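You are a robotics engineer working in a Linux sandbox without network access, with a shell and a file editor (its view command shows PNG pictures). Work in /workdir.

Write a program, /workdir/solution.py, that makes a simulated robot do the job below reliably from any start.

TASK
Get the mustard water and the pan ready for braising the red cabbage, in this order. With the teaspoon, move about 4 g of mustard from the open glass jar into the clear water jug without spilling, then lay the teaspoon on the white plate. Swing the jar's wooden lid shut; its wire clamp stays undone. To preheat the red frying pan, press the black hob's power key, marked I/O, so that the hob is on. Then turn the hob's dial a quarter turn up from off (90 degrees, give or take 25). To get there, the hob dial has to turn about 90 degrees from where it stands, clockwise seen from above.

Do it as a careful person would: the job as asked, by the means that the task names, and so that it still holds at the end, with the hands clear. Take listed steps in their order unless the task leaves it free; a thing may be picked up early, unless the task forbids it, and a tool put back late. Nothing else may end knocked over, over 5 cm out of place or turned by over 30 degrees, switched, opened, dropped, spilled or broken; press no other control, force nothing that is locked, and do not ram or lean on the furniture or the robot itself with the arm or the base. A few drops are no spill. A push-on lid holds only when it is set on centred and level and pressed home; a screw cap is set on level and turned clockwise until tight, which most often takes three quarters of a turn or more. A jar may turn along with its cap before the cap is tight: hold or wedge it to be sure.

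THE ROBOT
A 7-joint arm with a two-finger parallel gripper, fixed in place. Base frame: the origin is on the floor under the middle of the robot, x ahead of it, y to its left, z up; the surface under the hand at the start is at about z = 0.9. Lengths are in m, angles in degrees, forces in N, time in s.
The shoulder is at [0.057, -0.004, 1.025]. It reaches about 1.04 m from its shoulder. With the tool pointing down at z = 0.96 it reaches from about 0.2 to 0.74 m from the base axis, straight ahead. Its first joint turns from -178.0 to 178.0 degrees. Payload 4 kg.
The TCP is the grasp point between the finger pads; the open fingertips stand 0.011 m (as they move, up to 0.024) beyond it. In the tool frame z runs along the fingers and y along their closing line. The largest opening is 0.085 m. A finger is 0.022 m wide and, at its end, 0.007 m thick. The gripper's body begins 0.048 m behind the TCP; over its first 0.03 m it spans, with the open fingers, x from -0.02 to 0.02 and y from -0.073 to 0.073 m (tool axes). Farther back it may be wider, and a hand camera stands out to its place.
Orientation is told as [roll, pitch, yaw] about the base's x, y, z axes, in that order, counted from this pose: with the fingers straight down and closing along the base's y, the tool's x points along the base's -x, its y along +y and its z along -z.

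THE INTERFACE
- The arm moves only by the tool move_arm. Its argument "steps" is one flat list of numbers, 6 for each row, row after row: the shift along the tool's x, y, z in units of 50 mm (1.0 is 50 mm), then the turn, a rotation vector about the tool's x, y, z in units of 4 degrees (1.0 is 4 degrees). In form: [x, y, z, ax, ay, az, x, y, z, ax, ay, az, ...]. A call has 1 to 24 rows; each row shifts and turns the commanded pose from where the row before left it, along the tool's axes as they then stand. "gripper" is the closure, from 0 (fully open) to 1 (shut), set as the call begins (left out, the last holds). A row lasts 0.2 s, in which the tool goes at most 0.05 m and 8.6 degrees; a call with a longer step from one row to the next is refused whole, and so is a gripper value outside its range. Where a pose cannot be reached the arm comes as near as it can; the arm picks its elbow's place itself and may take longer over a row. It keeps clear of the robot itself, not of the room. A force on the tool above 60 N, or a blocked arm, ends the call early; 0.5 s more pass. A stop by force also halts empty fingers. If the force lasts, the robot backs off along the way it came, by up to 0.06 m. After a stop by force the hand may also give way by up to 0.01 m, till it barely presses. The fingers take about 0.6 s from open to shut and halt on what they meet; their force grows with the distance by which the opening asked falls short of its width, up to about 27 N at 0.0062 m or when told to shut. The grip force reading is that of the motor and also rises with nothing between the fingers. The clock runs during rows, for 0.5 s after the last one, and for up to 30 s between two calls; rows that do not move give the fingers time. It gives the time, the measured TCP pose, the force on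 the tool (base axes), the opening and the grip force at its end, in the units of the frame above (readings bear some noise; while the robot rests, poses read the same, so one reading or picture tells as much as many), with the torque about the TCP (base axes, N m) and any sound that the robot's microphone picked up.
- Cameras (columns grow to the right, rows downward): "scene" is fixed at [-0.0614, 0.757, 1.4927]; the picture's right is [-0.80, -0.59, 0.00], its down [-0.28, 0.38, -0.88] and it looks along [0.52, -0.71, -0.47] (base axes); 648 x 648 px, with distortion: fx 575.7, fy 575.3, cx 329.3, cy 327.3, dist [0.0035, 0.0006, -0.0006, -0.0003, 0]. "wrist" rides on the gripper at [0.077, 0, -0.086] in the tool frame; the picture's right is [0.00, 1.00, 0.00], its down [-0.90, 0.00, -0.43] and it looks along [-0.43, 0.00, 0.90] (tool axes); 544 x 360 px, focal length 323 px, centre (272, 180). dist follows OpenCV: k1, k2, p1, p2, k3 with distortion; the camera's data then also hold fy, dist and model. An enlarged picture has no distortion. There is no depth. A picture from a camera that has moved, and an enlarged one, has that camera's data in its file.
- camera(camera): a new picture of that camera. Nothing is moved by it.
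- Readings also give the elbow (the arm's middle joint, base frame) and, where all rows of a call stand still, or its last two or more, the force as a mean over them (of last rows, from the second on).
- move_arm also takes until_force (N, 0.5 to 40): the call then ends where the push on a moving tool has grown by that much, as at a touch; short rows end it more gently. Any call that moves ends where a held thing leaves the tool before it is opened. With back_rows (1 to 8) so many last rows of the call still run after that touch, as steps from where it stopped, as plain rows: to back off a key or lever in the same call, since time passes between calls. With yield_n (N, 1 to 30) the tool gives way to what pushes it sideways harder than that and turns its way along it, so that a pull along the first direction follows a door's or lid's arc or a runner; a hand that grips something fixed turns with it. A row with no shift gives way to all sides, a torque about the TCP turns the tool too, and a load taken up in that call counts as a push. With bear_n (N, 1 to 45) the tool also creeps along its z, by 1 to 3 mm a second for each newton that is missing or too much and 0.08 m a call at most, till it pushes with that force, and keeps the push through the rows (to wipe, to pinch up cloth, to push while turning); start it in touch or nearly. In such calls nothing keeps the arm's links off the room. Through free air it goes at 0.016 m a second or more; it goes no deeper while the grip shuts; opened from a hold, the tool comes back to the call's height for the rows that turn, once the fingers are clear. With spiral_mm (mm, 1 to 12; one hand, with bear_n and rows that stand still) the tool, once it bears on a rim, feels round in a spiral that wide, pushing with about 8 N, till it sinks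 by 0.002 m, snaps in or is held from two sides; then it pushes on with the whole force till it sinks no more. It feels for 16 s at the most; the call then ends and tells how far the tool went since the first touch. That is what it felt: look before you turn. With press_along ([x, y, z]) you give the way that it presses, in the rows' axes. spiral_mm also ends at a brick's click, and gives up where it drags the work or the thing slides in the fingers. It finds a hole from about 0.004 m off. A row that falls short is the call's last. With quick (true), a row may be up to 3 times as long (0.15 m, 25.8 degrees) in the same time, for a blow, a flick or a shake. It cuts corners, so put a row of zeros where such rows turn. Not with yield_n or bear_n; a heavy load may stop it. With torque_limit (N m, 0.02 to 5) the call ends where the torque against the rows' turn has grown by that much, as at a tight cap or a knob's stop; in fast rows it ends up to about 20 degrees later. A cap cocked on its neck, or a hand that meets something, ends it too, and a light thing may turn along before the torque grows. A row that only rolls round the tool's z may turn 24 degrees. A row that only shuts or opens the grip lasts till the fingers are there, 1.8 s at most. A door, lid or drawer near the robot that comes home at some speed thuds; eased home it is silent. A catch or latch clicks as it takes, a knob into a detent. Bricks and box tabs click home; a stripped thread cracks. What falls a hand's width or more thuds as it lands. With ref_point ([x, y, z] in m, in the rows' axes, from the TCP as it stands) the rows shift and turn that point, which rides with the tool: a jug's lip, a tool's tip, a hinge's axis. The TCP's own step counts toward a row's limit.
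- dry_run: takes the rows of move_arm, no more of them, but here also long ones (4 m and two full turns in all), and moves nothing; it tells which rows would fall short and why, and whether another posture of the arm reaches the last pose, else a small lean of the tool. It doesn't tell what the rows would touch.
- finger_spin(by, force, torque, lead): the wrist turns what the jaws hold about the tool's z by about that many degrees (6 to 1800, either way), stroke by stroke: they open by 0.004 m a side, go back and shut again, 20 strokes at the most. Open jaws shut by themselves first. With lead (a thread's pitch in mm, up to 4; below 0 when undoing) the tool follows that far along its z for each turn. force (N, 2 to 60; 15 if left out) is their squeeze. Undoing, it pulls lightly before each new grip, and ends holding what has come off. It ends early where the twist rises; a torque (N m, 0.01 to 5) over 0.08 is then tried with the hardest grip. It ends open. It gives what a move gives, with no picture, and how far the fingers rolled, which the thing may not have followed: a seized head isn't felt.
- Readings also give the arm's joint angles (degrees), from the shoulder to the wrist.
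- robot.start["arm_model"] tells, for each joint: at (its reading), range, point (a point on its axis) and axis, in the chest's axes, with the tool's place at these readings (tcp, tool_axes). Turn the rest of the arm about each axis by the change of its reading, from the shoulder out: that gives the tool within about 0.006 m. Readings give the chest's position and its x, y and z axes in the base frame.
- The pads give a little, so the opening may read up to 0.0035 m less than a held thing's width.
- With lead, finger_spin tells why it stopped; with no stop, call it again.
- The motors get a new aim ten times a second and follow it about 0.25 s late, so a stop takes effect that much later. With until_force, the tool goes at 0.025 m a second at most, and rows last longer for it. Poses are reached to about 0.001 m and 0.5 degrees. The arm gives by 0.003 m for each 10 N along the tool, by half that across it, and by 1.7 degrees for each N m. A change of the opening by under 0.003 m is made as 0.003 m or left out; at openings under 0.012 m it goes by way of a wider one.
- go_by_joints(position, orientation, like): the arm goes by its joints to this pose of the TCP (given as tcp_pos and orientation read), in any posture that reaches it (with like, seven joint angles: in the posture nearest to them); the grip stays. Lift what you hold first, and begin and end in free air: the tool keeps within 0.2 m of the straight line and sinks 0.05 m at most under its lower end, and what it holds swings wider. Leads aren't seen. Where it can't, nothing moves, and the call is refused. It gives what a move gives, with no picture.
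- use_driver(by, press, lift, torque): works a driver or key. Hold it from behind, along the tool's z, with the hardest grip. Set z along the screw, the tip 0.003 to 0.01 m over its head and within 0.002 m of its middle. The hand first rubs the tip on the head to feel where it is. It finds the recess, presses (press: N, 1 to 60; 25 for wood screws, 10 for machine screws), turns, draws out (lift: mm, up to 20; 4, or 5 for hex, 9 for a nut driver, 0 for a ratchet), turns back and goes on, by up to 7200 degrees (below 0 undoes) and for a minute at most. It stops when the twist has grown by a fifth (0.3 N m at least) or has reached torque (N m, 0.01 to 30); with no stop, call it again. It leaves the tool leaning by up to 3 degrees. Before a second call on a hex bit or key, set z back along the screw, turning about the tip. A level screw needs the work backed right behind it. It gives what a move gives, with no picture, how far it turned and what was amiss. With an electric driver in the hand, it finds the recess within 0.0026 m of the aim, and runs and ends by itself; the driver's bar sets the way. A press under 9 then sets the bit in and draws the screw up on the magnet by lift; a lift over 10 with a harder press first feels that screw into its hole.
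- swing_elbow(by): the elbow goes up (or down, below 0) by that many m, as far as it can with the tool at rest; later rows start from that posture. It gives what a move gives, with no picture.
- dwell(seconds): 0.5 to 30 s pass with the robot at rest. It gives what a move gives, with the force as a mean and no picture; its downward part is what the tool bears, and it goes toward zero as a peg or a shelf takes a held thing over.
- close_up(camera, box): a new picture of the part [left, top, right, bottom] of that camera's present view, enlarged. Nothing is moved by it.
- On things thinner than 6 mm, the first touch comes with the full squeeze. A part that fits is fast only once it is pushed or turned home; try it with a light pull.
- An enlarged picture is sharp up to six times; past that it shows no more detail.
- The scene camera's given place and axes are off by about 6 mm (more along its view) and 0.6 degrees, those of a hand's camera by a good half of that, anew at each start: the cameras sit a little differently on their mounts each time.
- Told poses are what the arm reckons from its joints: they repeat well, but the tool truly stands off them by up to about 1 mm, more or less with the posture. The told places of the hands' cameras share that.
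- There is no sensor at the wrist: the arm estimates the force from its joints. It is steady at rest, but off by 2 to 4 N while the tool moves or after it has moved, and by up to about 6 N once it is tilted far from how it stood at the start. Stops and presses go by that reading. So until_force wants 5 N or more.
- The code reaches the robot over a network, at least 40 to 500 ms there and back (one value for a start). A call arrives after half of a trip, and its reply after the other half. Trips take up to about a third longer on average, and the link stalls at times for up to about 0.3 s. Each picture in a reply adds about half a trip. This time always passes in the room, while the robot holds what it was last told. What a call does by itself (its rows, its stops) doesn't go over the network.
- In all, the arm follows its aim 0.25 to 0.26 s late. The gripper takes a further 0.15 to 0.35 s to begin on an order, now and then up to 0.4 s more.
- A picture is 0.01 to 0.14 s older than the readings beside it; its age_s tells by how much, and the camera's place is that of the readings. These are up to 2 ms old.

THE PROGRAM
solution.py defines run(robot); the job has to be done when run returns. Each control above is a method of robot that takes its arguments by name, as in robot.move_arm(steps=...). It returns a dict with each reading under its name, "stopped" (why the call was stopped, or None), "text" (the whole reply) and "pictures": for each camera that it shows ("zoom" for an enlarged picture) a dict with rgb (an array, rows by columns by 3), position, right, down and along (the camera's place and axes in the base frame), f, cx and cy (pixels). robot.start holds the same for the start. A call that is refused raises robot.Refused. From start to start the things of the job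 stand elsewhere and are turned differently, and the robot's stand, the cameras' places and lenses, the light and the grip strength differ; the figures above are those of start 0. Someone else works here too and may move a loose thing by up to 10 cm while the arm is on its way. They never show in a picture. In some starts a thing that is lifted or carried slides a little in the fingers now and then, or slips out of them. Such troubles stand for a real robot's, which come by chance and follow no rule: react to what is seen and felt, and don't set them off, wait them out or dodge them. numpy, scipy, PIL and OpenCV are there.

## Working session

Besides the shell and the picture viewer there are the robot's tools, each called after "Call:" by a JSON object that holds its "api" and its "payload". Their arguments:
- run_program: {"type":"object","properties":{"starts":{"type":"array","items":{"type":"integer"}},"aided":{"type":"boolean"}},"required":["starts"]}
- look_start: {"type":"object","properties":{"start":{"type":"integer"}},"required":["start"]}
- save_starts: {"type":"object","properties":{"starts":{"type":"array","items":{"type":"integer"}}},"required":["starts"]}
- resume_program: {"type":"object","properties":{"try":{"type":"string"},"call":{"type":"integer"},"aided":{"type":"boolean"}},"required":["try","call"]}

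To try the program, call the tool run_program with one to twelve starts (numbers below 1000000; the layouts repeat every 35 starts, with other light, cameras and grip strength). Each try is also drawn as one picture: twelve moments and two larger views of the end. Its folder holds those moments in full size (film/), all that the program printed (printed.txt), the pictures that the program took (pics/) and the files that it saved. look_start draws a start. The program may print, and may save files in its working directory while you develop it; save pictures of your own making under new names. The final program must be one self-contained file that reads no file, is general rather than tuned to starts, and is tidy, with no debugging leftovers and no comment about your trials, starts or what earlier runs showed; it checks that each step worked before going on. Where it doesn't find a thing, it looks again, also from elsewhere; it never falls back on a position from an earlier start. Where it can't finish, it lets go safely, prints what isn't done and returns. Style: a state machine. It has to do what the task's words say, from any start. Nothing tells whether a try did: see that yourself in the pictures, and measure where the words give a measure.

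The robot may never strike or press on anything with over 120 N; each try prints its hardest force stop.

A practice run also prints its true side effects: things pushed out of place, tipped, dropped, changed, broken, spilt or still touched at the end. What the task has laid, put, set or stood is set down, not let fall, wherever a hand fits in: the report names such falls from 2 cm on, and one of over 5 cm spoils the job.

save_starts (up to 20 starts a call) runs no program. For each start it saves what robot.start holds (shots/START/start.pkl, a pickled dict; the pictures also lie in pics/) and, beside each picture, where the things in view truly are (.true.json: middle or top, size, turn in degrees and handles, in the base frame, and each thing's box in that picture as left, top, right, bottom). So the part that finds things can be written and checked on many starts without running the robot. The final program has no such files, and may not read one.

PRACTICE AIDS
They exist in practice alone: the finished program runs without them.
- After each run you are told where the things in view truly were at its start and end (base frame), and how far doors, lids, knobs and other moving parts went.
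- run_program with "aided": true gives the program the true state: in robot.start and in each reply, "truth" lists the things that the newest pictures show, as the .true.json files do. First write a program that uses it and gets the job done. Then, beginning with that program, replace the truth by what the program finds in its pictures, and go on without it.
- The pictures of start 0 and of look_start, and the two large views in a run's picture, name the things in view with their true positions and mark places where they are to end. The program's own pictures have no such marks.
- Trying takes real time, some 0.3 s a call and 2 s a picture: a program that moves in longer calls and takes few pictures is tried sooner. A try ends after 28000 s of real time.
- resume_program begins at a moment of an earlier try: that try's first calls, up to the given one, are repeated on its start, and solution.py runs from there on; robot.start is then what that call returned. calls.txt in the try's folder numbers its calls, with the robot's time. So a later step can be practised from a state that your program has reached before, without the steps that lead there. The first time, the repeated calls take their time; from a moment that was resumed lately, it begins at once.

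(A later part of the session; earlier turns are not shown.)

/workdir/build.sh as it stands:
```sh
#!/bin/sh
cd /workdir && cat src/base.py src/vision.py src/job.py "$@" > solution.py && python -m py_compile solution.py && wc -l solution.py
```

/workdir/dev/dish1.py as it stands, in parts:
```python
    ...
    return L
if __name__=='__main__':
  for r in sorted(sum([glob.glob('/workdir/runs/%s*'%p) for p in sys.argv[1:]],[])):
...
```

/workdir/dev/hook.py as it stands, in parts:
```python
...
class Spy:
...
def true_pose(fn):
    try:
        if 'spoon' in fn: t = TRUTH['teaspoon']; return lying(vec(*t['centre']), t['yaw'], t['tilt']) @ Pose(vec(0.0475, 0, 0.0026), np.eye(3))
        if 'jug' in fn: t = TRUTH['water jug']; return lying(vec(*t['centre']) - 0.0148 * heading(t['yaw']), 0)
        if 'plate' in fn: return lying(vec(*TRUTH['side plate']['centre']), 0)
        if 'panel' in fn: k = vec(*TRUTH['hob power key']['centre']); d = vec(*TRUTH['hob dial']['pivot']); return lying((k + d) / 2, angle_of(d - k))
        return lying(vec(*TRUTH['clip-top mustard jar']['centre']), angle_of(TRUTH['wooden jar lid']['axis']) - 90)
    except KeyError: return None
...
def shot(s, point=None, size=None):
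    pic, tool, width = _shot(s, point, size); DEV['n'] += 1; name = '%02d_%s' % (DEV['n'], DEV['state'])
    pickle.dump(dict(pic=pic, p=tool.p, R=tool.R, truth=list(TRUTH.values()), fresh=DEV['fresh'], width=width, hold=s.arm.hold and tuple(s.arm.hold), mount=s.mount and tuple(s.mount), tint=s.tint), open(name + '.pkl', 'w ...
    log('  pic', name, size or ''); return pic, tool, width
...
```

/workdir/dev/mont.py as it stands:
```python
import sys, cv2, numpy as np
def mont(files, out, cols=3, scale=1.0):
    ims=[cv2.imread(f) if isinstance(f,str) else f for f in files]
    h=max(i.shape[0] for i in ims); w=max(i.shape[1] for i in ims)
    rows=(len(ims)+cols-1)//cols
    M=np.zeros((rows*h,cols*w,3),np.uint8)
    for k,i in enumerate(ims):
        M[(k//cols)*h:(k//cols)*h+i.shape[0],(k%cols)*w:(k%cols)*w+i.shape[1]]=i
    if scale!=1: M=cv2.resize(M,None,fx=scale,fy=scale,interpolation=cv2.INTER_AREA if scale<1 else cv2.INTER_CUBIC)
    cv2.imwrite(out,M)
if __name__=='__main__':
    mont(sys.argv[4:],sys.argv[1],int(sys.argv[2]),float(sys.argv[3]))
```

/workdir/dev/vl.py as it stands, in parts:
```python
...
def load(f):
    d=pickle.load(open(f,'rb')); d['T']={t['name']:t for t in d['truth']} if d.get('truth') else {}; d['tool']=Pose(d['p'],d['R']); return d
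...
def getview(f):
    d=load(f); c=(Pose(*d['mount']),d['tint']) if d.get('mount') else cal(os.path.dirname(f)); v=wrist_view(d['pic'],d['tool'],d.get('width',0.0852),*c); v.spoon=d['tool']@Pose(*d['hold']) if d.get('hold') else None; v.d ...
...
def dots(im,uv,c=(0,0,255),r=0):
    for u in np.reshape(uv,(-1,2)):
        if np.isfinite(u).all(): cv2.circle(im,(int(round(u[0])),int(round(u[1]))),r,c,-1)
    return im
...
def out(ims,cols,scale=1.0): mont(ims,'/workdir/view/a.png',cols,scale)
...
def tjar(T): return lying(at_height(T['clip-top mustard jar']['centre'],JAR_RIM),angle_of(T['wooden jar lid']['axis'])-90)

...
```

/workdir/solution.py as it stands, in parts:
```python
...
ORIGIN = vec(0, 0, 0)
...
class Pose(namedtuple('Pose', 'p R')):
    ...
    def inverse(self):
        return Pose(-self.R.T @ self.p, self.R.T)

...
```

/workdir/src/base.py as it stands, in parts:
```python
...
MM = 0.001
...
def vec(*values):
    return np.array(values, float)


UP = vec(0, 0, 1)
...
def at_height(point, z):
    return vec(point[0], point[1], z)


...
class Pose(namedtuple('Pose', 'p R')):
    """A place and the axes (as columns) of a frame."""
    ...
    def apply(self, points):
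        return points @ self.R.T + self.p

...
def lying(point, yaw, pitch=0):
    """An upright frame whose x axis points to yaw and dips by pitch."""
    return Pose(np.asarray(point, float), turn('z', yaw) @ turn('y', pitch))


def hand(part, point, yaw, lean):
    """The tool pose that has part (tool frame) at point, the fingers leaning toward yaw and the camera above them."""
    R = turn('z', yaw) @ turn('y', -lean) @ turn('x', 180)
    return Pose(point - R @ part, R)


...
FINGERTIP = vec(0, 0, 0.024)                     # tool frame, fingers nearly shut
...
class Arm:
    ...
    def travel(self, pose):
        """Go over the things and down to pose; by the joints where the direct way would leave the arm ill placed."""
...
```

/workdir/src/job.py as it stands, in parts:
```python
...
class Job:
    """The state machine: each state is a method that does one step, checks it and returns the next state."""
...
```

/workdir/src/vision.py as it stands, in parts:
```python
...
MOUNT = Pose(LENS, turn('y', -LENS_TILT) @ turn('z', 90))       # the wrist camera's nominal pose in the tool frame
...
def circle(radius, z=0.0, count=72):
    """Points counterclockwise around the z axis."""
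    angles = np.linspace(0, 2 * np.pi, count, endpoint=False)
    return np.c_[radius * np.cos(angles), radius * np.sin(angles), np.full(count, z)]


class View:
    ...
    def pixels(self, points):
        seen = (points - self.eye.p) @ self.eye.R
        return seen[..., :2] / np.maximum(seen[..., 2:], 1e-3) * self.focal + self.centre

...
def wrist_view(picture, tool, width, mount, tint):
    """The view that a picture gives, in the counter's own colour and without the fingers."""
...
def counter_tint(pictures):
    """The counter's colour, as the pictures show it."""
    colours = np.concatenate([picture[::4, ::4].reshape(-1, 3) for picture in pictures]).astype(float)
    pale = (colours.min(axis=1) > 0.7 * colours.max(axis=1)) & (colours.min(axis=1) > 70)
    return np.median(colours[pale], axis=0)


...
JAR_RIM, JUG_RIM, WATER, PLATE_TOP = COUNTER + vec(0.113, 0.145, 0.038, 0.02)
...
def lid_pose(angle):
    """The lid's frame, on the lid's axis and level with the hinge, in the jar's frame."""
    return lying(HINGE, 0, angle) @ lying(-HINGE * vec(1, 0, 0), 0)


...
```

```bash
cd /workdir && sed -n 84,147p solution.py && sed -n 176,198p solution.py && sed -n 868,890p solution.py && sed -n 938,1038p solution.py; python3 - <<'EOF'
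import pickle,glob
for f in ['runs/045_start735/32_shut_lid.pkl','runs/045_start735/34_check_lid.pkl']:
    d=pickle.load(open(f,'rb'))
    for t in d['truth']:
        if any(k in t['name'] for k in ('lid','jar','clamp','dish','bun')): print({k:v for k,v in t.items() if k not in('box','boxes')})
EOF
```

```text
        return angle_of(self.R[:, 0])


def lying(point, yaw, pitch=0):
    """An upright frame whose x axis points to yaw and dips by pitch."""
    return Pose(np.asarray(point, float), turn('z', yaw) @ turn('y', pitch))


def hand(part, point, yaw, lean):
    """The tool pose that has part (tool frame) at point, the fingers leaning toward yaw and the camera above them."""
    R = turn('z', yaw) @ turn('y', -lean) @ turn('x', 180)
    return Pose(point - R @ part, R)


# ----------------------------------------------------------------------------------------------------------- the arm

SHOULDER = vec(0.06, 0, 1.025)
UPPER_ARM, FOREARM, WRIST_TO_TCP = 0.421, 0.314, 0.31
STRETCH = 0.72                                   # the farthest that the wrist is sent from the shoulder
WRIST_BEND = 110                                 # and the most that it is bent
MAST = (vec(-0.05, 0.17, 1.6), 0.05)             # top and radius of the mast on the robot's stand
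MAST_HEAD = [(vec(-0.04, y, 1.52), 0.075) for y in (0.12, 0.21)]    # balls that cover the box on top of it
JOINT_ROOM = vec(25, 15, 25, 12, 25, 12, 25)     # so far from its ends a joint is at ease
TOOL_DOWN = np.diag([-1.0, 1.0, -1.0])
FINGERTIP = vec(0, 0, 0.024)                     # tool frame, fingers nearly shut
LOWER_CORNER = vec(-0.011, 0, 0.024)
LENS = vec(0.077, 0, -0.086)
LENS_TILT = 25.5
TRAVEL_HEIGHT = 1.11                             # here the fingertips pass over all that stands within reach

# Balls (tool frame; radius) that cover the fingers, the gripper, the camera and the last link.
TOOL_BALLS = [((0, 0, 0.01), 0.03), ((0, 0.04, -0.055), 0.04), ((0, -0.04, -0.055), 0.04), ((0, 0, -0.1), 0.06),
              (LENS, 0.045), *(((0, 0, z), 0.048) for z in (-0.15, -0.2, -0.25)), ((0, 0, -0.31), 0.055)]


def bearing(point):
    return angle_of(point - SHOULDER)


def posture(tool):
    """Joint angles that give a tool pose with the elbow up."""
    span = tool.p - WRIST_TO_TCP * tool.R[:, 2] - SHOULDER
    bend = np.arccos(np.clip((span @ span - UPPER_ARM ** 2 - FOREARM ** 2) / (2 * UPPER_ARM * FOREARM), -1, 1))
    droop = np.arctan2(FOREARM * np.sin(bend), UPPER_ARM + FOREARM * np.cos(bend))
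    bend, lift = np.degrees(bend), np.degrees(np.arctan2(np.hypot(*span[:2]), span[2]) - droop)
    forearm = lying(ORIGIN, angle_of(span), lift + bend).R
    a, b, c = Rotation.from_matrix(forearm.T @ tool.R @ turn('z', 180)).as_euler('ZYZ', degrees=True)
    return vec(angle_of(span), lift, 0, bend, -a, b, -c)


def leaned_out(tool, angle):
    """The pose with the fingers pointing more away from the robot."""
    side = turn('z', bearing(tool.p))
    return Pose(tool.p, side @ turn('y', -angle) @ side.T @ tool.R)


def overhead(tool, z):
    """The pose raised to at least z; leaned out and drawn in as far as the wrist and the arm's reach ask for."""
    tool = Pose(at_height(tool.p, max(z, tool.p[2])), tool.R)
    leaned = [leaned_out(tool, angle) for angle in range(0, 45, 4)]
    tool = min(leaned, key=lambda pose: max(posture(pose)[5], WRIST_BEND))
    span = tool.p - WRIST_TO_TCP * tool.R[:, 2] - SHOULDER
    excess = np.hypot(*span[:2]) - np.sqrt(max(STRETCH ** 2 - span[2] ** 2, 0))
    return tool.shifted(-max(excess, 0) * heading(angle_of(span)))
            for _ in range(2):
                tool, points, axes = self.place(joints)
                miss = np.r_[pose.p - tool.p, Rotation.from_matrix(pose.R @ tool.R.T).as_rotvec()]
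                J = np.r_[np.cross(axes, tool.p - points).T, axes.T]
                joints = joints + np.degrees(J.T @ np.linalg.solve(J @ J.T + 1e-5 * np.eye(6), miss))
            postures.append(joints)
        return postures

    def ease(self, joints, obstacles=()):
        """Room to the joints' ends and to obstacles (top, radius): 1 is ample, below 0 there is none."""
        tool, points, _ = self.place(joints)
        margins = [(np.minimum(joints - self.low, self.high - joints) / JOINT_ROOM).min() - 0.3, (joints[3] - 18) / 20]
        links = np.vstack([np.linspace(points[1], points[3], 6), np.linspace(points[3], points[5], 6)])
        centres = np.vstack([tool.apply(np.array([ball for ball, _ in TOOL_BALLS])), links])
        radii = np.r_[[radius for _, radius in TOOL_BALLS], np.full(len(links), 0.05)]
        margins.append((links[:, 2].min() - COUNTER - 0.09) / 0.03)
        for top, radius in [MAST, *obstacles]:
            aside = np.maximum(np.linalg.norm(centres[:, :2] - top[:2], axis=1) - radius, 0)
            margins.append((np.hypot(aside, np.maximum(centres[:, 2] - top[2], 0)) - radii).min() / 0.03)
        for centre, radius in MAST_HEAD:
            margins.append((np.linalg.norm(centres - centre, axis=1) - radius - radii).min() / 0.03)
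        return min(1.0, *margins)

    return angles[np.argmax(light)] if light.max() > 1.8 * np.median(light) > 0 else None


# ---------------------------------------------------------------------------------------------------- finding things

# How a thing is found: the functions that spot and fit it and the least score that each must give, the point that is
# looked at (in the thing's frame), from how far, and how much a close-up takes in.
Kind = namedtuple('Kind', 'spot spotted fit fitted middle distance size')
KINDS = {
    'hob': Kind(spot_panel, 0.55, fit_panel, 0.35, ORIGIN, 0.28, None),
    'jar': Kind(spot_jar, 0.36, fit_jar, 0.2, ORIGIN, 0.25, 0.16),
    'jug': Kind(spot_jug, 0.35, fit_jug, 0.39, ORIGIN, 0.38, None),
    'plate': Kind(spot_plate, 0.52, None, None, ORIGIN, 0.33, None),
    'teaspoon': Kind(spot_spoon, 0.28, fit_spoon, 0.26, SPOON_MIDDLE, 0.33, 0.18),
}
WORKTOP = Area(vec(0.47, 0.05), vec(0.33, 0.72))
NEARBY, STAYED = 0.13, 0.008                     # how far a thing may have been moved; and how far it may seem to have

# Two rounds of looks over the worktop: the camera's distance from the shoulder, its height, its bearings and leans.
ROUNDS = [(0.44, 1.45, [(50, 40), (5, 40), (-40, 40), (-40, 23), (5, 23), (50, 23)]),
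          (0.47, 1.38, [(65, 18), (30, 18), (-10, 18), (-50, 18), (-50, 40), (-15, 40), (25, 40), (60, 40)])]


    def hover(self, point, distance):
        """Bring the camera over a point, as nearly straight above it as the arm's reach allows."""
        focus = LENS + distance * SIGHT
        if self.arm.hold is not None:
            focus = focus + 0.08 * SIGHT + vec(0, 0.09, 0)
        poses = [hand(focus, point, bearing(point), lean) for lean in np.arange(LENS_TILT - 20, 60, 2)]
        self.arm.travel(max(poses, key=lambda pose: min(self.arm.ease(pose), 0.5)
                            - 0.1 * np.linalg.norm(pose.R @ SIGHT + UP)))

    def spot(self, name, views, area):
        """What looks most like a thing in an area; nothing is sought on top of the hob."""
        if name != 'hob' and 'hob' in self.places:
            area = area._replace(ruled_out=[*area.ruled_out, *self.places['hob'].apply(HOB_TOP)])
        return KINDS[name].spot(views, area)

    def examine(self, name, place):
        """The pose of a thing that is at or near the place, as seen from above; None if it is not there."""
        kind = KINDS[name]
        for _ in range(3):
            point = place.apply(kind.middle)
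            self.hover(point, kind.distance)
            view = self.look()
            score, place = self.spot(name, [view], Area(point, NEARBY + np.linalg.norm(kind.middle)))
            if score < kind.spotted:
                return None
            if apart(place.apply(kind.middle), point) < 0.04:
                break
        if kind.fit:
            rough = place
            score, place = kind.fit(self.look(rough.apply(kind.middle), kind.size) if kind.size else view, rough)
            if score < kind.fitted or apart(place.p, rough.p) > 0.025:
                return None
        if name == 'jar':
            score, place = find_open_lid(view, place)
            if score < 0.25:
                return None
        return place

    def guesses(self, name):
        """Places to look for a thing: where it was, then what looks most like it anywhere on the worktop."""
        if name in self.places:
            yield self.places[name]
        for looks in ROUNDS:
            views, tried = self.survey(*looks), []
            for _ in range(4):
                score, place = self.spot(name, views, WORKTOP._replace(ruled_out=tried))
                if score > 0.7 * KINDS[name].spotted:
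                    yield place
                tried.append(place.p)

    def note(self, name, place):
        if name not in self.places or apart(place.p, self.places[name].p) > STAYED:
            self.faint.discard(name)
        elif name in self.unsure:
            self.faint.add(name)
        self.unsure.discard(name)
        self.places[name] = place
        return place

    def locate(self, name):
        self.faint.discard(name)
        for guess in self.guesses(name):
            place = self.examine(name, guess)
            if place is not None:
                return self.note(name, place)
        raise Trouble('the %s is nowhere to be seen' % name)

    def recall(self, name):
        return self.locate(name) if name in self.unsure else self.places[name]

    def accept(self, name, least, score, place):
        if score >= least:
            return self.note(name, place)
        if name in self.faint:
            return self.places[name]
        self.unsure.add(name)
        raise Trouble('the %s is not where it was' % name)

    def confirm(self, name):
        """A thing's exact pose, as seen from where the hand is right before it gets there."""
        kind, place = KINDS[name], self.places[name]
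        return self.accept(name, kind.fitted, *kind.fit(self.look(place.apply(kind.middle), kind.size), place))

    def confirm_spoon(self):
        """The teaspoon's exact pose and how it rests. Far from its last place, a fit may have slid along the handle."""
        kind, place = KINDS['teaspoon'], self.places['teaspoon']
        score, seen, rest = fit_rest(self.look(place.apply(kind.middle), kind.size), place)
        return self.accept('teaspoon', kind.fitted, score if apart(seen.p, place.p) < STAYED else 0, seen), rest

    def glance(self, name):
        """How far a thing has moved, as seen from where the hand is; a faint sight will do if it has stayed."""
        kind, place = KINDS[name], self.places[name]
        score, seen = kind.spot([self.look()], Area(place.p, NEARBY))
        least = kind.spotted / 2 if apart(seen.p, place.p) < STAYED else kind.spotted
        return apart(self.accept(name, least, score, seen).p, place.p)

    def obstacles(self):
        """The tops and radii of the jug with its handle, the jar with its lid, and the hob with the pan."""
        jug, jar, hob = (self.places[name] for name in ('jug', 'jar', 'hob'))
        return [(jug.p, 0.11), (jar.p + 0.057 * UP, 0.1), (hob.apply(vec(0, 0.15, 0.088)), 0.2)]

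{'name': 'clip-top mustard jar', 'centre': [0.65, 0.351, 0.957], 'size': [0.084, 0.065, 0.112], 'yaw': -76.0, 'tilt': 0, 'foot_top_z': [0.901, 1.013]}
{'name': 'wooden jar lid', 'centre': [0.67, 0.272, 1.022], 'handles': [[0.672, 0.265, 1.031]], 'moves': 'turns', 'axis': [0.97, 0.25, 0.0], 'pivot': [0.66, 0.311, 1.001], 'now': 125.0, 'shut_open': [0.0, 125.0]}
{'name': 'wire clamp lever', 'centre': [0.637, 0.401, 1.017], 'handles': [[0.636, 0.405, 1.032]], 'moves': 'turns', 'axis': [0.97, 0.25, 0.0], 'pivot': [0.64, 0.39, 1.001], 'now': 154.5, 'shut_open': [0.0, 155.0]}
{'name': 'wire clamp loop', 'centre': [0.634, 0.413, 1.006], 'handles': [[0.629, 0.432, 1.007]], 'moves': 'turns', 'axis': [-0.97, -0.25, 0.0], 'pivot': [0.637, 0.401, 1.005], 'now': 235.0, 'shut_open': [0.0, 235.0]}
{'name': 'wire clamp bow', 'centre': [0.63, 0.427, 1.007], 'moves': 'slides', 'axis': [-0.25, 0.96, 0.09], 'now': -0.0, 'shut_open': [0.0, 0.009]}
{'name': 'little mustard dish', 'centre': [0.595, 0.293, 0.918], 'size': [0.06, 0.06, 0.035], 'yaw': -94.0, 'tilt': 0, 'foot_top_z': [0.901, 0.936]}
{'name': 'hot dog bun', 'centre': [0.656, 0.24, 0.931], 'corners': [[0.703, 0.296, 0.91], [0.667, 0.316, 0.945], [0.604, 0.186, 0.945], [0.642, 0.167, 0.917]], 'top_z': 0.964}
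{'name': 'clip-top mustard jar', 'centre': [0.65, 0.351, 0.957], 'size': [0.084, 0.065, 0.112], 'yaw': -75.0, 'tilt': 0, 'foot_top_z': [0.901, 1.013]}
{'name': 'wooden jar lid', 'centre': [0.65, 0.35, 1.021], 'handles': [[0.647, 0.362, 1.022]], 'moves': 'turns', 'axis': [0.97, 0.26, 0.0], 'pivot': [0.66, 0.311, 1.001], 'now': -0.0, 'shut_open': [0.0, 125.0]}
{'name': 'wire clamp lever', 'centre': [0.636, 0.401, 1.017], 'handles': [[0.635, 0.405, 1.032]], 'moves': 'turns', 'axis': [0.97, 0.26, 0.0], 'pivot': [0.639, 0.39, 1.001], 'now': 154.1, 'shut_open': [0.0, 155.0]}
{'name': 'wire clamp loop', 'centre': [0.633, 0.413, 1.006], 'handles': [[0.628, 0.431, 1.007]], 'moves': 'turns', 'axis': [-0.97, -0.26, 0.0], 'pivot': [0.636, 0.401, 1.004], 'now': 235.0, 'shut_open': [0.0, 235.0]}
{'name': 'wire clamp bow', 'centre': [0.629, 0.427, 1.007], 'moves': 'slides', 'axis': [-0.26, 0.96, 0.08], 'now': -0.0, 'shut_open': [0.0, 0.009]}
{'name': 'little mustard dish', 'centre': [0.594, 0.3, 0.919], 'size': [0.06, 0.06, 0.035], 'yaw': -4.0, 'tilt': 0, 'foot_top_z': [0.901, 0.936]}
{'name': 'hot dog bun', 'centre': [0.656, 0.24, 0.931], 'corners': [[0.703, 0.296, 0.91], [0.667, 0.316, 0.945], [0.604, 0.186, 0.945], [0.642, 0.167, 0.917]], 'top_z': 0.964}
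```

```bash
cd /workdir && grep -n "" runs/047_start196401/calls.txt | sed -n 84,112p | cut -d: -f2; cat > dev/x_lidlook.py <<'EOF'

def run(robot):
    job = Job(Spy(robot)); arm, scene = job.arm, job.scene
    pics = [robot.camera(camera='wrist')['pictures']['wrist']['rgb']]
    scene.mount, scene.tint = MOUNT, counter_tint(pics)
    job.arm.robot.camera(camera='wrist')
    jar = true_pose('jar'); jar = lying(at_height(jar.p, JAR_RIM), jar.yaw)
    for aim, back, lean in ((vec(0.04, 0, 0.0), 0.09, 75),):
        p = jar.apply(aim + vec(0, -back, -0.01))
        arm.travel(hand(FINGERTIP, p + 0.02 * UP, jar.yaw + 90, lean))
        scene.shot(jar.apply(aim), 0.12)
        scene.shot(jar.apply(vec(0.08, 0, 0.012)), 0.08)
        scene.shot(jar.apply(vec(0.0, 0, 0.0)), 0.08)
EOF
./build.sh dev/hook.py dev/x_lidlook.py; sed -n '/STATE check_plate/,/STATE check_lid/p' runs/045_start735/log.txt | head -3; grep -c . runs/045_start735/calls.txt; awk '$2>215 && $2<256' runs/045_start735/calls.txt
```

```text
84 171.3 s move_arm
85 173.1 s move_arm
86 174.2 s move_arm
87 182.1 s go_by_joints
88 183.0 s move_arm
89 183.1 s camera
90 183.3 s close_up
91 189.6 s move_arm
92 189.7 s camera
93 189.8 s close_up
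94 190.9 s move_arm
95 196.1 s go_by_joints
96 197.2 s move_arm
97 197.2 s close_up
98 199.1 s move_arm
99 200.8 s move_arm
100 206.2 s move_arm
101 207.7 s move_arm
102 208.9 s move_arm
103 211.3 s move_arm
104 211.3 s close_up
105 212.4 s move_arm
106 216.1 s go_by_joints
107 217.2 s move_arm
108 217.3 s camera
109 218.5 s close_up
110 220.9 s move_arm
111 220.9 s camera
112 222.6 s move_arm
1649 solution.py
STATE check_plate t 211.3
    move t 212.9 [0.3313, -0.2201, 1.1602] q [-80, 20, -5, 89, -45, 108, 145] w 0.0853 F [-4.0, -0.2, -2.9]  
    go_b t 221.2 [0.3569, -0.2027, 1.16] q [-43, -3, -8, 90, 0, 79, 0] w 0.0853 F [-0.2, 0.7, 0.2]  
135
90 221.2 s go_by_joints
91 222.4 s move_arm
92 222.7 s camera
93 223.2 s close_up
94 229.8 s move_arm
95 230.1 s camera
96 230.6 s close_up
97 232.0 s move_arm
98 237.5 s go_by_joints
99 238.9 s move_arm
100 239.2 s close_up
101 241.9 s move_arm
102 243.9 s move_arm
103 249.5 s move_arm
104 251.3 s move_arm
105 252.7 s move_arm
106 255.4 s move_arm
107 255.7 s close_up
```

Call:
{"api": "resume_program", "payload": {"try": "045_start735", "call": 95, "aided": true}}

```text
start 735: the program ran to its end; ended at 237 s after 6 calls; force stops 0; side effects: none; picture: runs/065_start735/film.png
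truly, at the start (base frame, m): teaspoon middle [0.26, 0.294, 0.907], turned -101.0 degrees; clip-top mustard jar middle [0.65, 0.351, 0.957], turned -76.0 degrees; water jug middle [0.329, 0.067, 0.972], turned -115.0 degrees; side plate middle [0.344, -0.195, 0.91], turned 3.0 degrees; wooden jar lid middle [0.67, 0.272, 1.022], turned to 125.0 degrees (shut 0.0, open 125.0); hob power key middle [0.587, -0.145, 0.952], slid to -0.0 (shut 0.0, open 0.002); hob dial middle [0.587, -0.335, 0.965], turned to 0.0 degrees (shut 0.0, open 235.0); wire clamp lever middle [0.637, 0.401, 1.017], turned to 155.0 degrees (shut 0.0, open 155.0); wire clamp loop middle [0.634, 0.413, 1.006], turned to 235.0 degrees (shut 0.0, open 235.0); wire clamp bow middle [0.63, 0.427, 1.007], slid to -0.0 (shut 0.0, open 0.009); heap of mustard middle [0.595, 0.294, 0.927]; little mustard dish middle [0.595, 0.293, 0.918], turned -92.0 degrees; frankfurter sausage middle [0.65, 0.247, 0.927]; hot dog bun middle [0.656, 0.24, 0.931]; burlap cloth middle [0.664, 0.329, 0.901], its own corners [[0.467, 0.436, 0.901], [0.617, 0.109, 0.901], [0.862, 0.222, 0.901], [0.715, 0.55, 0.901]], 100% lying open
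truly, at the end (base frame, m): clip-top mustard jar middle [0.65, 0.351, 0.957], turned -76.0 degrees; water jug middle [0.329, 0.067, 0.972], turned -115.0 degrees; side plate middle [0.344, -0.195, 0.91], turned 3.0 degrees; wooden jar lid middle [0.67, 0.272, 1.022], turned to 125.0 degrees (shut 0.0, open 125.0); hob dial middle [0.587, -0.335, 0.965], turned to 0.0 degrees (shut 0.0, open 235.0); heap of mustard middle [0.595, 0.294, 0.927]; little mustard dish middle [0.595, 0.293, 0.918], turned -94.0 degrees; wire clamp lever middle [0.637, 0.401, 1.017], turned to 154.5 degrees (shut 0.0, open 155.0); frankfurter sausage middle [0.65, 0.247, 0.927]; hot dog bun middle [0.656, 0.24, 0.931]; wire clamp loop middle [0.634, 0.413, 1.006], turned to 235.0 degrees (shut 0.0, open 235.0); wire clamp bow middle [0.63, 0.427, 1.007], slid to -0.0 (shut 0.0, open 0.009); burlap cloth middle [0.664, 0.329, 0.901], its own corners [[0.467, 0.436, 0.901], [0.617, 0.109, 0.901], [0.862, 0.222, 0.901], [0.715, 0.55, 0.901]], 100% lying open; silicone turner middle [0.647, -0.015, 0.908], turned 180.0 degrees; red cabbage shred middle [0.891, 0.038, 0.954], turned 126.0 degrees; red cabbage shred middle [0.925, 0.078, 0.959], turned -137.0 degrees
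truly, parts that move: wooden jar lid turns from 0 (shut) to 125 (open) degrees: 125 at the start, 125 to 125 on the way, 125 at the end; hob power key slides from 0 (shut) to 2 (open) mm: -0 at the start, -0 to -0 on the way, -0 at the end; hob dial turns from 0 (shut) to 235 (open) degrees: 0 at the start, 0 to 0 on the way, 0 at the end; wire clamp lever turns from 0 (shut) to 155 (open) degrees: 155 at the start, 154.5 to 155 on the way, 154.5 at the end; wire clamp loop turns from 0 (shut) to 235 (open) degrees: 235 at the start, 235 to 235 on the way, 235 at the end; wire clamp bow slides from 0 (shut) to 9 (open) mm: -0 at the start, -0 to -0 on the way, -0 at the end
```

```bash
cd /workdir && r=$(ls -d runs/06[5-9]* | tail -1) && cat $r/log.txt | cut -c1-160 && python3 - $r <<'EOF'
import sys,glob; sys.path.insert(0,'/workdir/dev')
from vl import *
r=sys.argv[1]; ims=[]
for f in sorted(glob.glob(r+'/[0-9][0-9]_*.pkl')):
    v=getview(f); jar=tjar(v.T); im=np.ascontiguousarray(v.d['pic']['rgb'][:,:,::-1]); ims.append(cv2.resize(im,None,fx=1.7,fy=1.7,interpolation=cv2.INTER_CUBIC))
out(ims,2)
EOF
```

```text
    move t 235.8 [0.5505, 0.2849, 1.0295] q [27, 27, -23, 133, 140, 64, -157] w 0.0853 F [-3.3, -0.5, 0.9]  
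  pic 01_ 0.12
  pic 02_ 0.08
  pic 03_ 0.08
```

View /workdir/view/a.png

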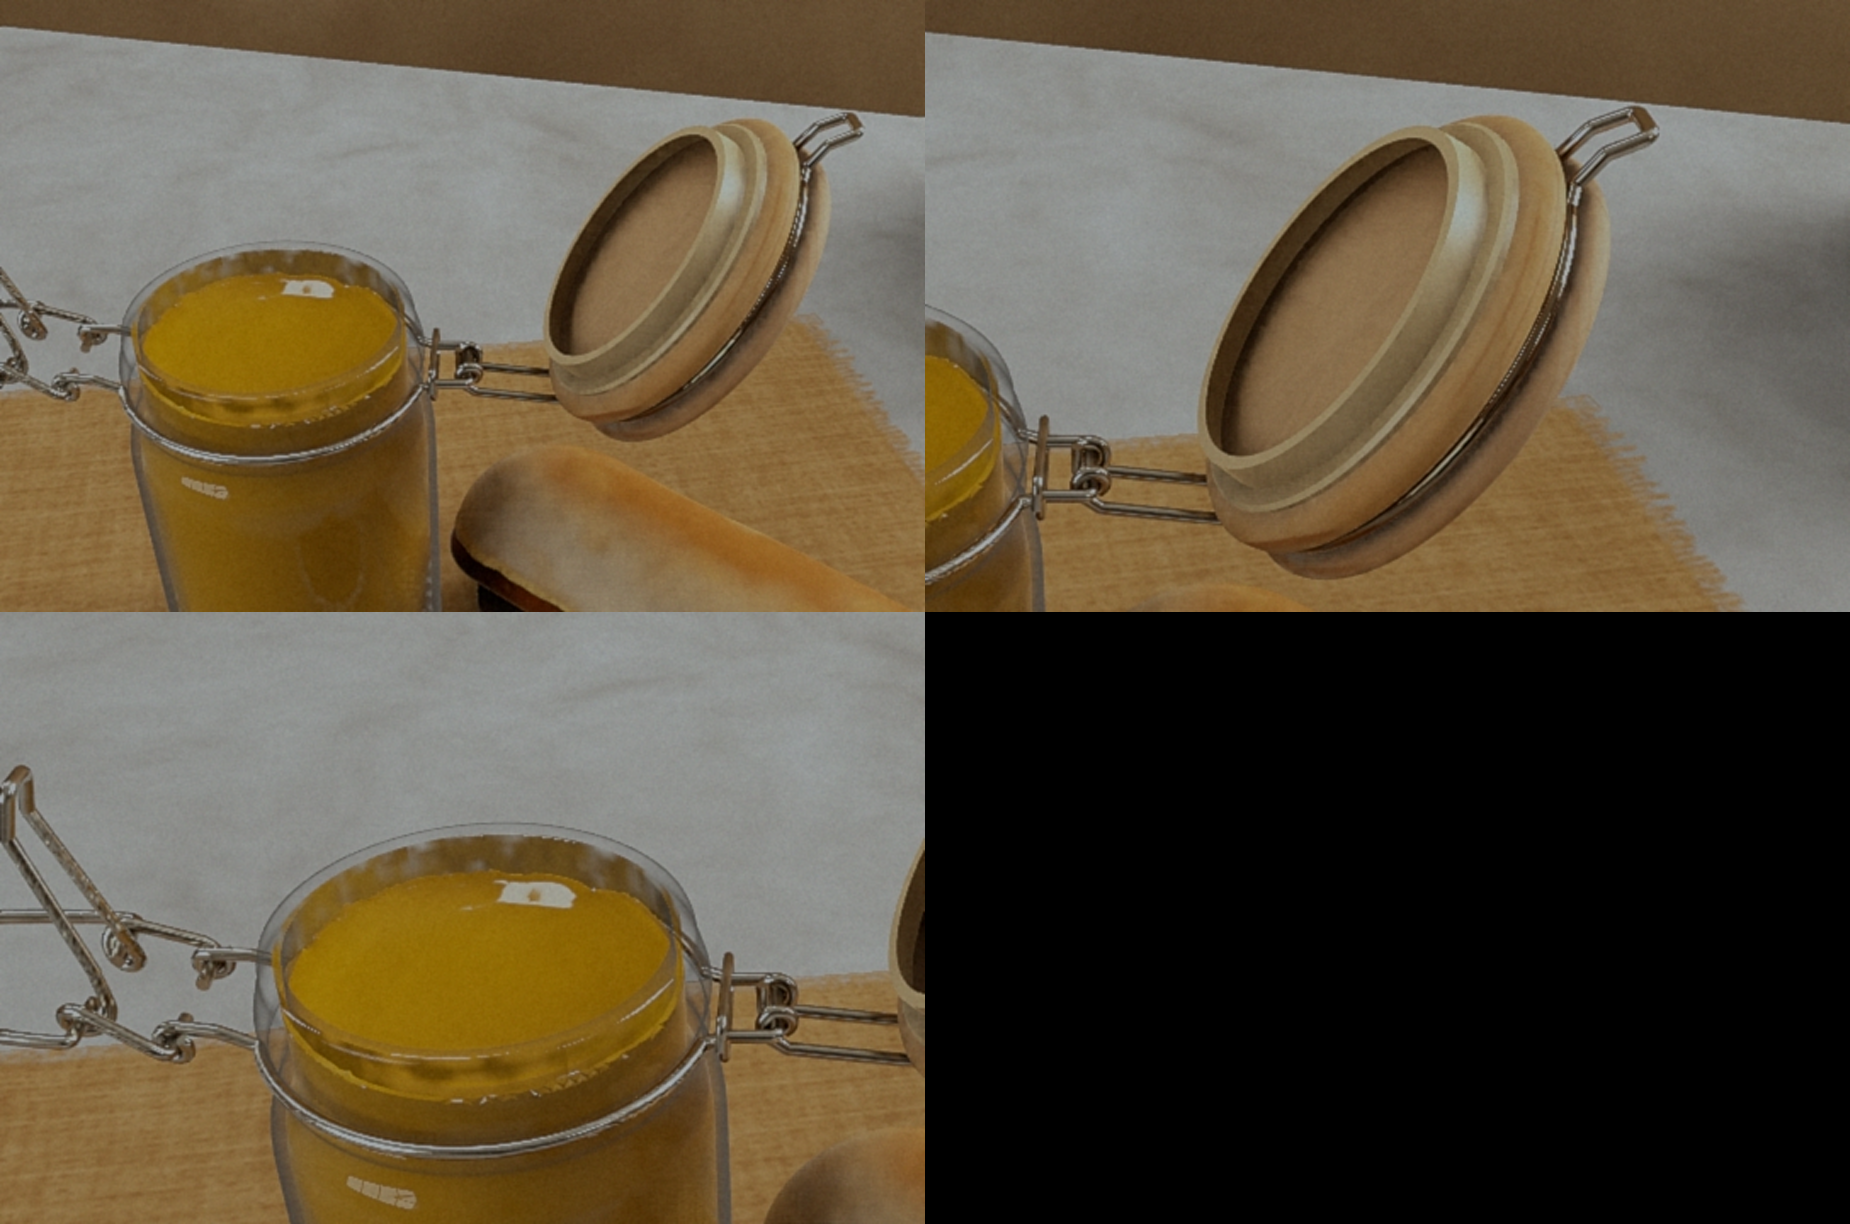

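```bash
cd /workdir && python3 - <<'EOF'
import sys,glob; sys.path.insert(0,'/workdir/dev')
from vl import *
r='/workdir/runs/065_start735'; ims=[]
full=getview('/workdir/runs/045_start735/32_shut_lid.pkl'); mount=Pose(*full.d['mount'])
fs=sorted(glob.glob(r+'/[0-9][0-9]_*.pkl'))
def view(f):
    d=load(f); v=wrist_view(d['pic'],d['tool'],0.085,mount,d['tint']); v.d=d; v.T=d['T']; return v
K=2.0
def draw(v,rings):
    im=cv2.resize(np.clip(v.d['pic']['rgb'][:,:,::-1]*1.5,0,255).astype(np.uint8),None,fx=K,fy=K,interpolation=cv2.INTER_CUBIC)
    for P,c in rings: dots(im,(v.pixels(P)+0.5)*K-0.5,c,1)
    return im
v=view(fs[1]); jar=lying(vec(0.6500,0.3507,JAR_RIM),-75.5); L=jar@lid_pose(125)
ims.append(draw(v,[(L.apply(circle(a*MM,w*MM)),c) for a,w,c in [(24.5,6,(0,0,255)),(28,12,(0,255,0)),(31,14,(255,0,0)),(32,18,(255,255,0)),(32,26,(255,0,255)),(30,29,(0,255,255))]]))
v=view(fs[2])
ims.append(draw(v,[(jar.apply(circle(a*MM,w*MM)),c) for a,w,c in [(28,0,(0,0,255)),(31,-13,(0,255,0)),(25.5,0,(255,0,0))]]))
out(ims,2)
EOF
```

```text
(no output)
```

View /workdir/view/a.png

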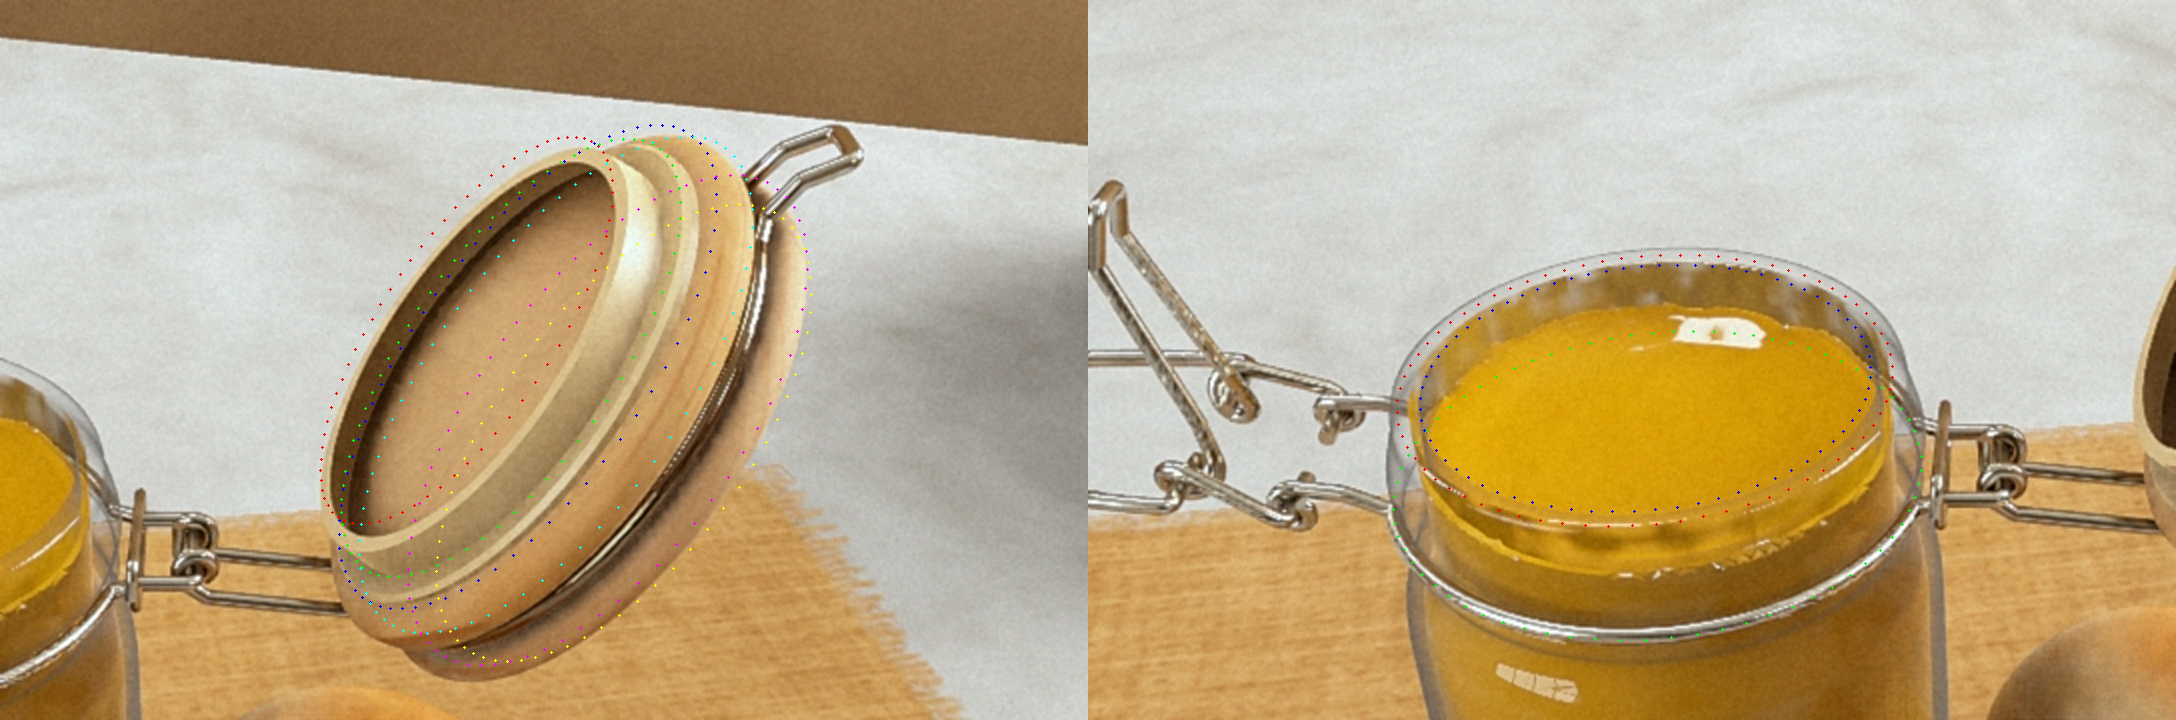

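```bash
cd /workdir && cp final_047.py solution.py && grep -h -A1 "fit_spoon\|rest " runs/045_start735/log.txt | head -0; grep -o "w 0\.0[2-6][0-9]*" runs/045_start735/log.txt | sort | uniq -c; sed -n 492,506p solution.py; cat > dev/cage.py <<'EOF'
import sys; sys.path.insert(0,'/workdir')
from final_047 import *
np.set_printoptions(precision=1,suppress=True,linewidth=220)
PW=np.array([6.5,12,12.01,14,14.01,17,27,29.5]); PR=np.array([23.5,25,28,28,30.5,32,32,30])
def finger(gap,sign):
    x,y,z=np.meshgrid(np.linspace(-11,11,23),np.linspace(0,7,4),np.linspace(5,23,19))
    P=np.c_[x.ravel(),sign*(gap/2+y.ravel()),z.ravel()]
    keep=(abs(P[:,0])==11)|(P[:,2]==23)|(abs(P[:,1])==gap/2)
    return P[keep]*MM
TH=np.arange(0,150,1.0); INV=[lid_pose(t).inverse() for t in TH]
def hits(P):
    out=[]
    for I in INV:
        q=I.apply(P)/MM
        out.append(((q[:,2]>6.5)&(q[:,2]<29.5)&(np.hypot(q[:,0],q[:,1])<np.interp(q[:,2],PW,PR))).any())
    return np.array(out)
def jar_room(P):
    q=P/MM; r=np.hypot(q[:,0],q[:,1])
    glass=np.where((r<29.5)&(q[:,2]<0),-np.minimum(29.5-r,-q[:,2]),np.hypot(np.maximum(r-29.5,0),np.maximum(q[:,2],0)))
    return min(glass.min(),(np.hypot(r-31,q[:,2]+13)-1.2).min())
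def pose(th,gap,delta,lean,r,u=2,w=14,err=ORIGIN):
    return hand(vec(11,-gap/2,23)*MM,lid_pose(th).apply(vec(u,-r,w)*MM)+err*MM,90+delta,lean)
def span(h): return '%3d-%3d'%(TH[h].min(),TH[h].max()) if h.any() else '   -   '
if __name__=='__main__':
    t=pose(60,30,0,60,27.5); print('B x',t.apply(finger(30,-1))[:,0].mean(),'A x',t.apply(finger(30,1))[:,0].mean())
    for lean in (60,):
      for delta,gap in ((0,26),(10,28),(10,32),(20,32),(20,36)):
        print('lean',lean,'delta',delta,'gap',gap)
        for th in (125,118,110,100,80,60,50,40,25,10,0):
            row=[]
            for e in (0,-1.5,1.5):
                t=pose(th,gap,delta,lean,27.5,err=vec(0,e,0)); B,A=t.apply(finger(gap,-1)),t.apply(finger(gap,1))
                row.append('B %s A %s jar %4.1f %4.1f'%(span(hits(B)),span(hits(A)),jar_room(B),jar_room(A)))
            print('  %3d'%th,' | '.join(row))
EOF
python3 dev/cage.py
```

```text
     10 w 0.026
      2 w 0.0335
      2 w 0.0553
      2 w 0.0555
def box(x, y, z):
    return np.array([(a, b, c) for a in x for b in y for c in z])


def wrist_view(picture, tool, width, mount, tint):
    """The view that a picture gives, in the counter's own colour and without the fingers."""
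    view = View(picture['rgb'] / tint, tool @ mount, picture['f'], vec(picture['cx'], picture['cy']))
    y, z = width / 2 / MM, 25 - 13 * (width / 0.085) ** 2
    finger = box((-12, 12), (y - 1, y + 14), (z - 45, z))
    link = np.vstack([box((-15, 15), (y, y + 22), (z - 38, z - 60)), box((-20, 20), (y, 72), (-45, -55))])
    for part in finger, link:
        for side in 1, -1:
            view.hide(tool.apply(part * vec(1, side, 1) * MM))
    return view

B x 0.03237907878001796 A x 0.06506963252594629
lean 60 delta 0 gap 26
  125 B  92-128 A    -    jar 45.6 75.8 | B  98-126 A    -    jar 46.1 76.2 | B  89-131 A 133-136 jar 45.0 75.3
  118 B  83-121 A 129-129 jar 43.6 73.6 | B  90-119 A    -    jar 44.3 74.1 | B  81-122 A 126-134 jar 43.0 73.1
  110 B  75-112 A 121-127 jar 41.0 70.5 | B  79-110 A    -    jar 41.7 71.1 | B  73-114 A 120-133 jar 40.3 70.0
  100 B  65-102 A 113-126 jar 37.2 65.9 | B  67-100 A 114-120 jar 38.0 66.5 | B  62-103 A 112-129 jar 36.5 65.4
   80 B  45- 82 A  95-119 jar 28.7 54.8 | B  47- 80 A  95-117 jar 29.6 55.5 | B  43- 83 A  95-122 jar 27.7 54.2
   60 B  27- 62 A  73-106 jar 20.0 42.6 | B  29- 60 A  74-105 jar 21.1 43.4 | B  24- 63 A  72-108 jar 18.9 41.9
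   50 B  17- 52 A  61- 99 jar 15.9 36.5 | B  20- 50 A  64- 96 jar 17.1 37.3 | B  14- 53 A  60- 99 jar 14.8 35.7
   40 B   8- 42 A  52- 86 jar 12.2 30.5 | B  11- 40 A  58- 86 jar 13.4 31.3 | B   5- 43 A  49- 89 jar 10.9 29.6
   25 B   0- 27 A    -    jar  7.2 21.9 | B   0- 25 A    -    jar  8.4 22.9 | B   0- 29 A  43- 68 jar  5.9 21.0
   10 B   0- 12 A    -    jar  2.6 14.3 | B   0- 10 A    -    jar  3.9 15.2 | B   0- 14 A    -    jar  1.3 13.3
    0 B   0-  2 A    -    jar -0.5  9.9 | B   0-  0 A    -    jar  0.6 11.0 | B   0-  4 A    -    jar -1.5  8.9
lean 60 delta 10 gap 28
  125 B  95-129 A 132-143 jar 46.2 76.6 | B 100-127 A 133-138 jar 46.7 77.0 | B  91-132 A 132-147 jar 45.6 76.3
  118 B  88-121 A 127-142 jar 44.5 74.3 | B  93-119 A 128-138 jar 45.1 74.7 | B  83-124 A 127-145 jar 44.0 74.0
  110 B  78-113 A 122-140 jar 42.3 71.3 | B  84-111 A 122-137 jar 42.9 71.6 | B  75-114 A 121-143 jar 41.6 70.9
  100 B  67-102 A 114-137 jar 38.8 66.7 | B  73-100 A 114-134 jar 39.6 67.1 | B  64-104 A 114-140 jar 38.1 66.3
   80 B  47- 82 A  97-132 jar 30.6 55.6 | B  49- 80 A  97-129 jar 31.5 56.1 | B  45- 83 A  97-134 jar 29.7 55.1
   60 B  29- 62 A  75-117 jar 21.8 42.9 | B  31- 60 A  75-114 jar 22.9 43.6 | B  26- 63 A  74-119 jar 20.7 42.3
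   50 B  20- 52 A  60-110 jar 17.5 36.5 | B  22- 50 A  61-109 jar 18.7 37.2 | B  17- 54 A  59-112 jar 16.4 35.8
   40 B  10- 42 A  47-101 jar 13.6 30.1 | B  13- 40 A  49-100 jar 14.8 30.8 | B   7- 44 A  46-102 jar 12.4 29.3
   25 B   0- 27 A  36- 77 jar  8.3 20.9 | B   0- 25 A  40- 76 jar  9.6 21.7 | B   0- 29 A  32- 86 jar  7.0 20.2
   10 B   0- 12 A    -    jar  3.0 12.7 | B   0- 10 A    -    jar  4.3 13.5 | B   0- 14 A    -    jar  1.7 11.9
    0 B   0-  2 A    -    jar -0.4  8.0 | B   0-  0 A    -    jar  0.6  8.9 | B   0-  4 A    -    jar -1.4  7.1
lean 60 delta 10 gap 32
  125 B  95-129 A 137-137 jar 46.2 80.3 | B 100-127 A    -    jar 46.7 80.6 | B  91-132 A 135-140 jar 45.6 80.0
  118 B  88-121 A 131-136 jar 44.5 77.9 | B  93-119 A 133-133 jar 45.1 78.3 | B  83-124 A 130-140 jar 44.0 77.7
  110 B  78-113 A 125-137 jar 42.3 74.8 | B  84-111 A 125-132 jar 42.9 75.2 | B  75-114 A 125-142 jar 41.6 74.5
  100 B  67-102 A 118-137 jar 38.8 70.2 | B  73-100 A 118-134 jar 39.6 70.5 | B  64-104 A 118-140 jar 38.1 69.8
   80 B  47- 82 A 102-134 jar 30.6 58.9 | B  49- 80 A 102-131 jar 31.5 59.4 | B  45- 83 A 102-137 jar 29.7 58.4
   60 B  29- 62 A  82-122 jar 21.8 46.0 | B  31- 60 A  82-120 jar 22.9 46.6 | B  26- 63 A  82-125 jar 20.7 45.5
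   50 B  20- 52 A  68-116 jar 17.5 39.4 | B  22- 50 A  68-114 jar 18.7 40.1 | B  17- 54 A  67-118 jar 16.4 38.8
   40 B  10- 42 A  54-108 jar 13.6 32.9 | B  13- 40 A  55-107 jar 14.8 33.6 | B   7- 44 A  52-109 jar 12.4 32.3
   25 B   0- 27 A  42- 92 jar  8.3 23.6 | B   0- 25 A  46- 85 jar  9.6 24.4 | B   0- 29 A  39- 94 jar  7.0 22.9
   10 B   0- 12 A    -    jar  3.0 15.3 | B   0- 10 A    -    jar  4.3 16.1 | B   0- 14 A    -    jar  1.7 14.6
    0 B   0-  2 A    -    jar -0.4 10.7 | B   0-  0 A    -    jar  0.6 11.6 | B   0-  4 A    -    jar -1.4 10.0
lean 60 delta 20 gap 32
  125 B  98-130 A 134-149 jar 46.9 78.0 | B 101-127 A 134-148 jar 47.5 78.2 | B  95-133 A 134-149 jar 46.3 77.7
  118 B  90-122 A 129-149 jar 45.3 75.6 | B  94-120 A 129-148 jar 45.9 75.8 | B  87-125 A 129-149 jar 44.8 75.4
  110 B  81-113 A 124-149 jar 43.3 72.5 | B  85-111 A 124-147 jar 44.0 72.8 | B  77-116 A 124-149 jar 42.7 72.3
  100 B  71-102 A 117-149 jar 40.2 68.1 | B  75-100 A 117-147 jar 40.9 68.4 | B  67-104 A 117-149 jar 39.5 67.8
   80 B  49- 82 A 100-141 jar 32.3 56.9 | B  55- 80 A 100-141 jar 33.2 57.3 | B  47- 83 A 100-142 jar 31.4 56.6
   60 B  31- 62 A  80-134 jar 23.4 43.9 | B  34- 61 A  80-130 jar 24.4 44.4 | B  29- 64 A  80-136 jar 22.3 43.5
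   50 B  22- 52 A  63-125 jar 19.0 37.1 | B  25- 51 A  64-123 jar 20.1 37.7 | B  19- 54 A  63-128 jar 17.9 36.6
   40 B  13- 42 A  48-113 jar 14.8 30.4 | B  16- 41 A  48-111 jar 16.0 31.0 | B  10- 44 A  47-115 jar 13.6 29.8
   25 B   0- 27 A  30- 95 jar  8.9 20.7 | B   2- 26 A  32- 94 jar 10.1 21.3 | B   0- 29 A  28- 96 jar  7.7 20.1
   10 B   0- 12 A  26- 68 jar  2.9 11.9 | B   0- 10 A  48- 62 jar  4.2 12.6 | B   0- 14 A  21- 72 jar  1.6 11.3
    0 B   0-  2 A    -    jar -0.5  6.9 | B   0-  0 A    -    jar  0.6  7.6 | B   0-  4 A    -    jar -1.5  6.3
lean 60 delta 20 gap 36
  125 B  98-130 A 137-146 jar 46.9 81.4 | B 101-127 A 137-143 jar 47.5 81.7 | B  95-133 A 136-148 jar 46.3 81.2
  118 B  90-122 A 132-147 jar 45.3 79.0 | B  94-120 A 132-144 jar 45.9 79.2 | B  87-125 A 132-149 jar 44.8 78.8
  110 B  81-113 A 127-149 jar 43.3 75.9 | B  85-111 A 127-146 jar 44.0 76.1 | B  77-116 A 127-149 jar 42.7 75.7
  100 B  71-102 A 120-149 jar 40.2 71.4 | B  75-100 A 120-147 jar 40.9 71.6 | B  67-104 A 120-149 jar 39.5 71.1
   80 B  49- 82 A 105-144 jar 32.3 60.1 | B  55- 80 A 105-144 jar 33.2 60.4 | B  47- 83 A 105-144 jar 31.4 59.7
   60 B  31- 62 A  86-140 jar 23.4 46.9 | B  34- 61 A  86-137 jar 24.4 47.3 | B  29- 64 A  86-140 jar 22.3 46.4
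   50 B  22- 52 A  72-134 jar 19.0 40.0 | B  25- 51 A  72-131 jar 20.1 40.5 | B  19- 54 A  71-135 jar 17.9 39.5
   40 B  13- 42 A  55-123 jar 14.8 33.1 | B  16- 41 A  55-120 jar 16.0 33.6 | B  10- 44 A  54-126 jar 13.6 32.6
   25 B   0- 27 A  35-103 jar  8.9 23.3 | B   2- 26 A  37-102 jar 10.1 23.9 | B   0- 29 A  33-104 jar  7.7 22.8
   10 B   0- 12 A  37- 80 jar  2.9 14.5 | B   0- 10 A  48- 77 jar  4.2 15.1 | B   0- 14 A  31- 83 jar  1.6 14.0
    0 B   0-  2 A    -    jar -0.5  9.6 | B   0-  0 A    -    jar  0.6 10.2 | B   0-  4 A    -    jar -1.5  9.1
```

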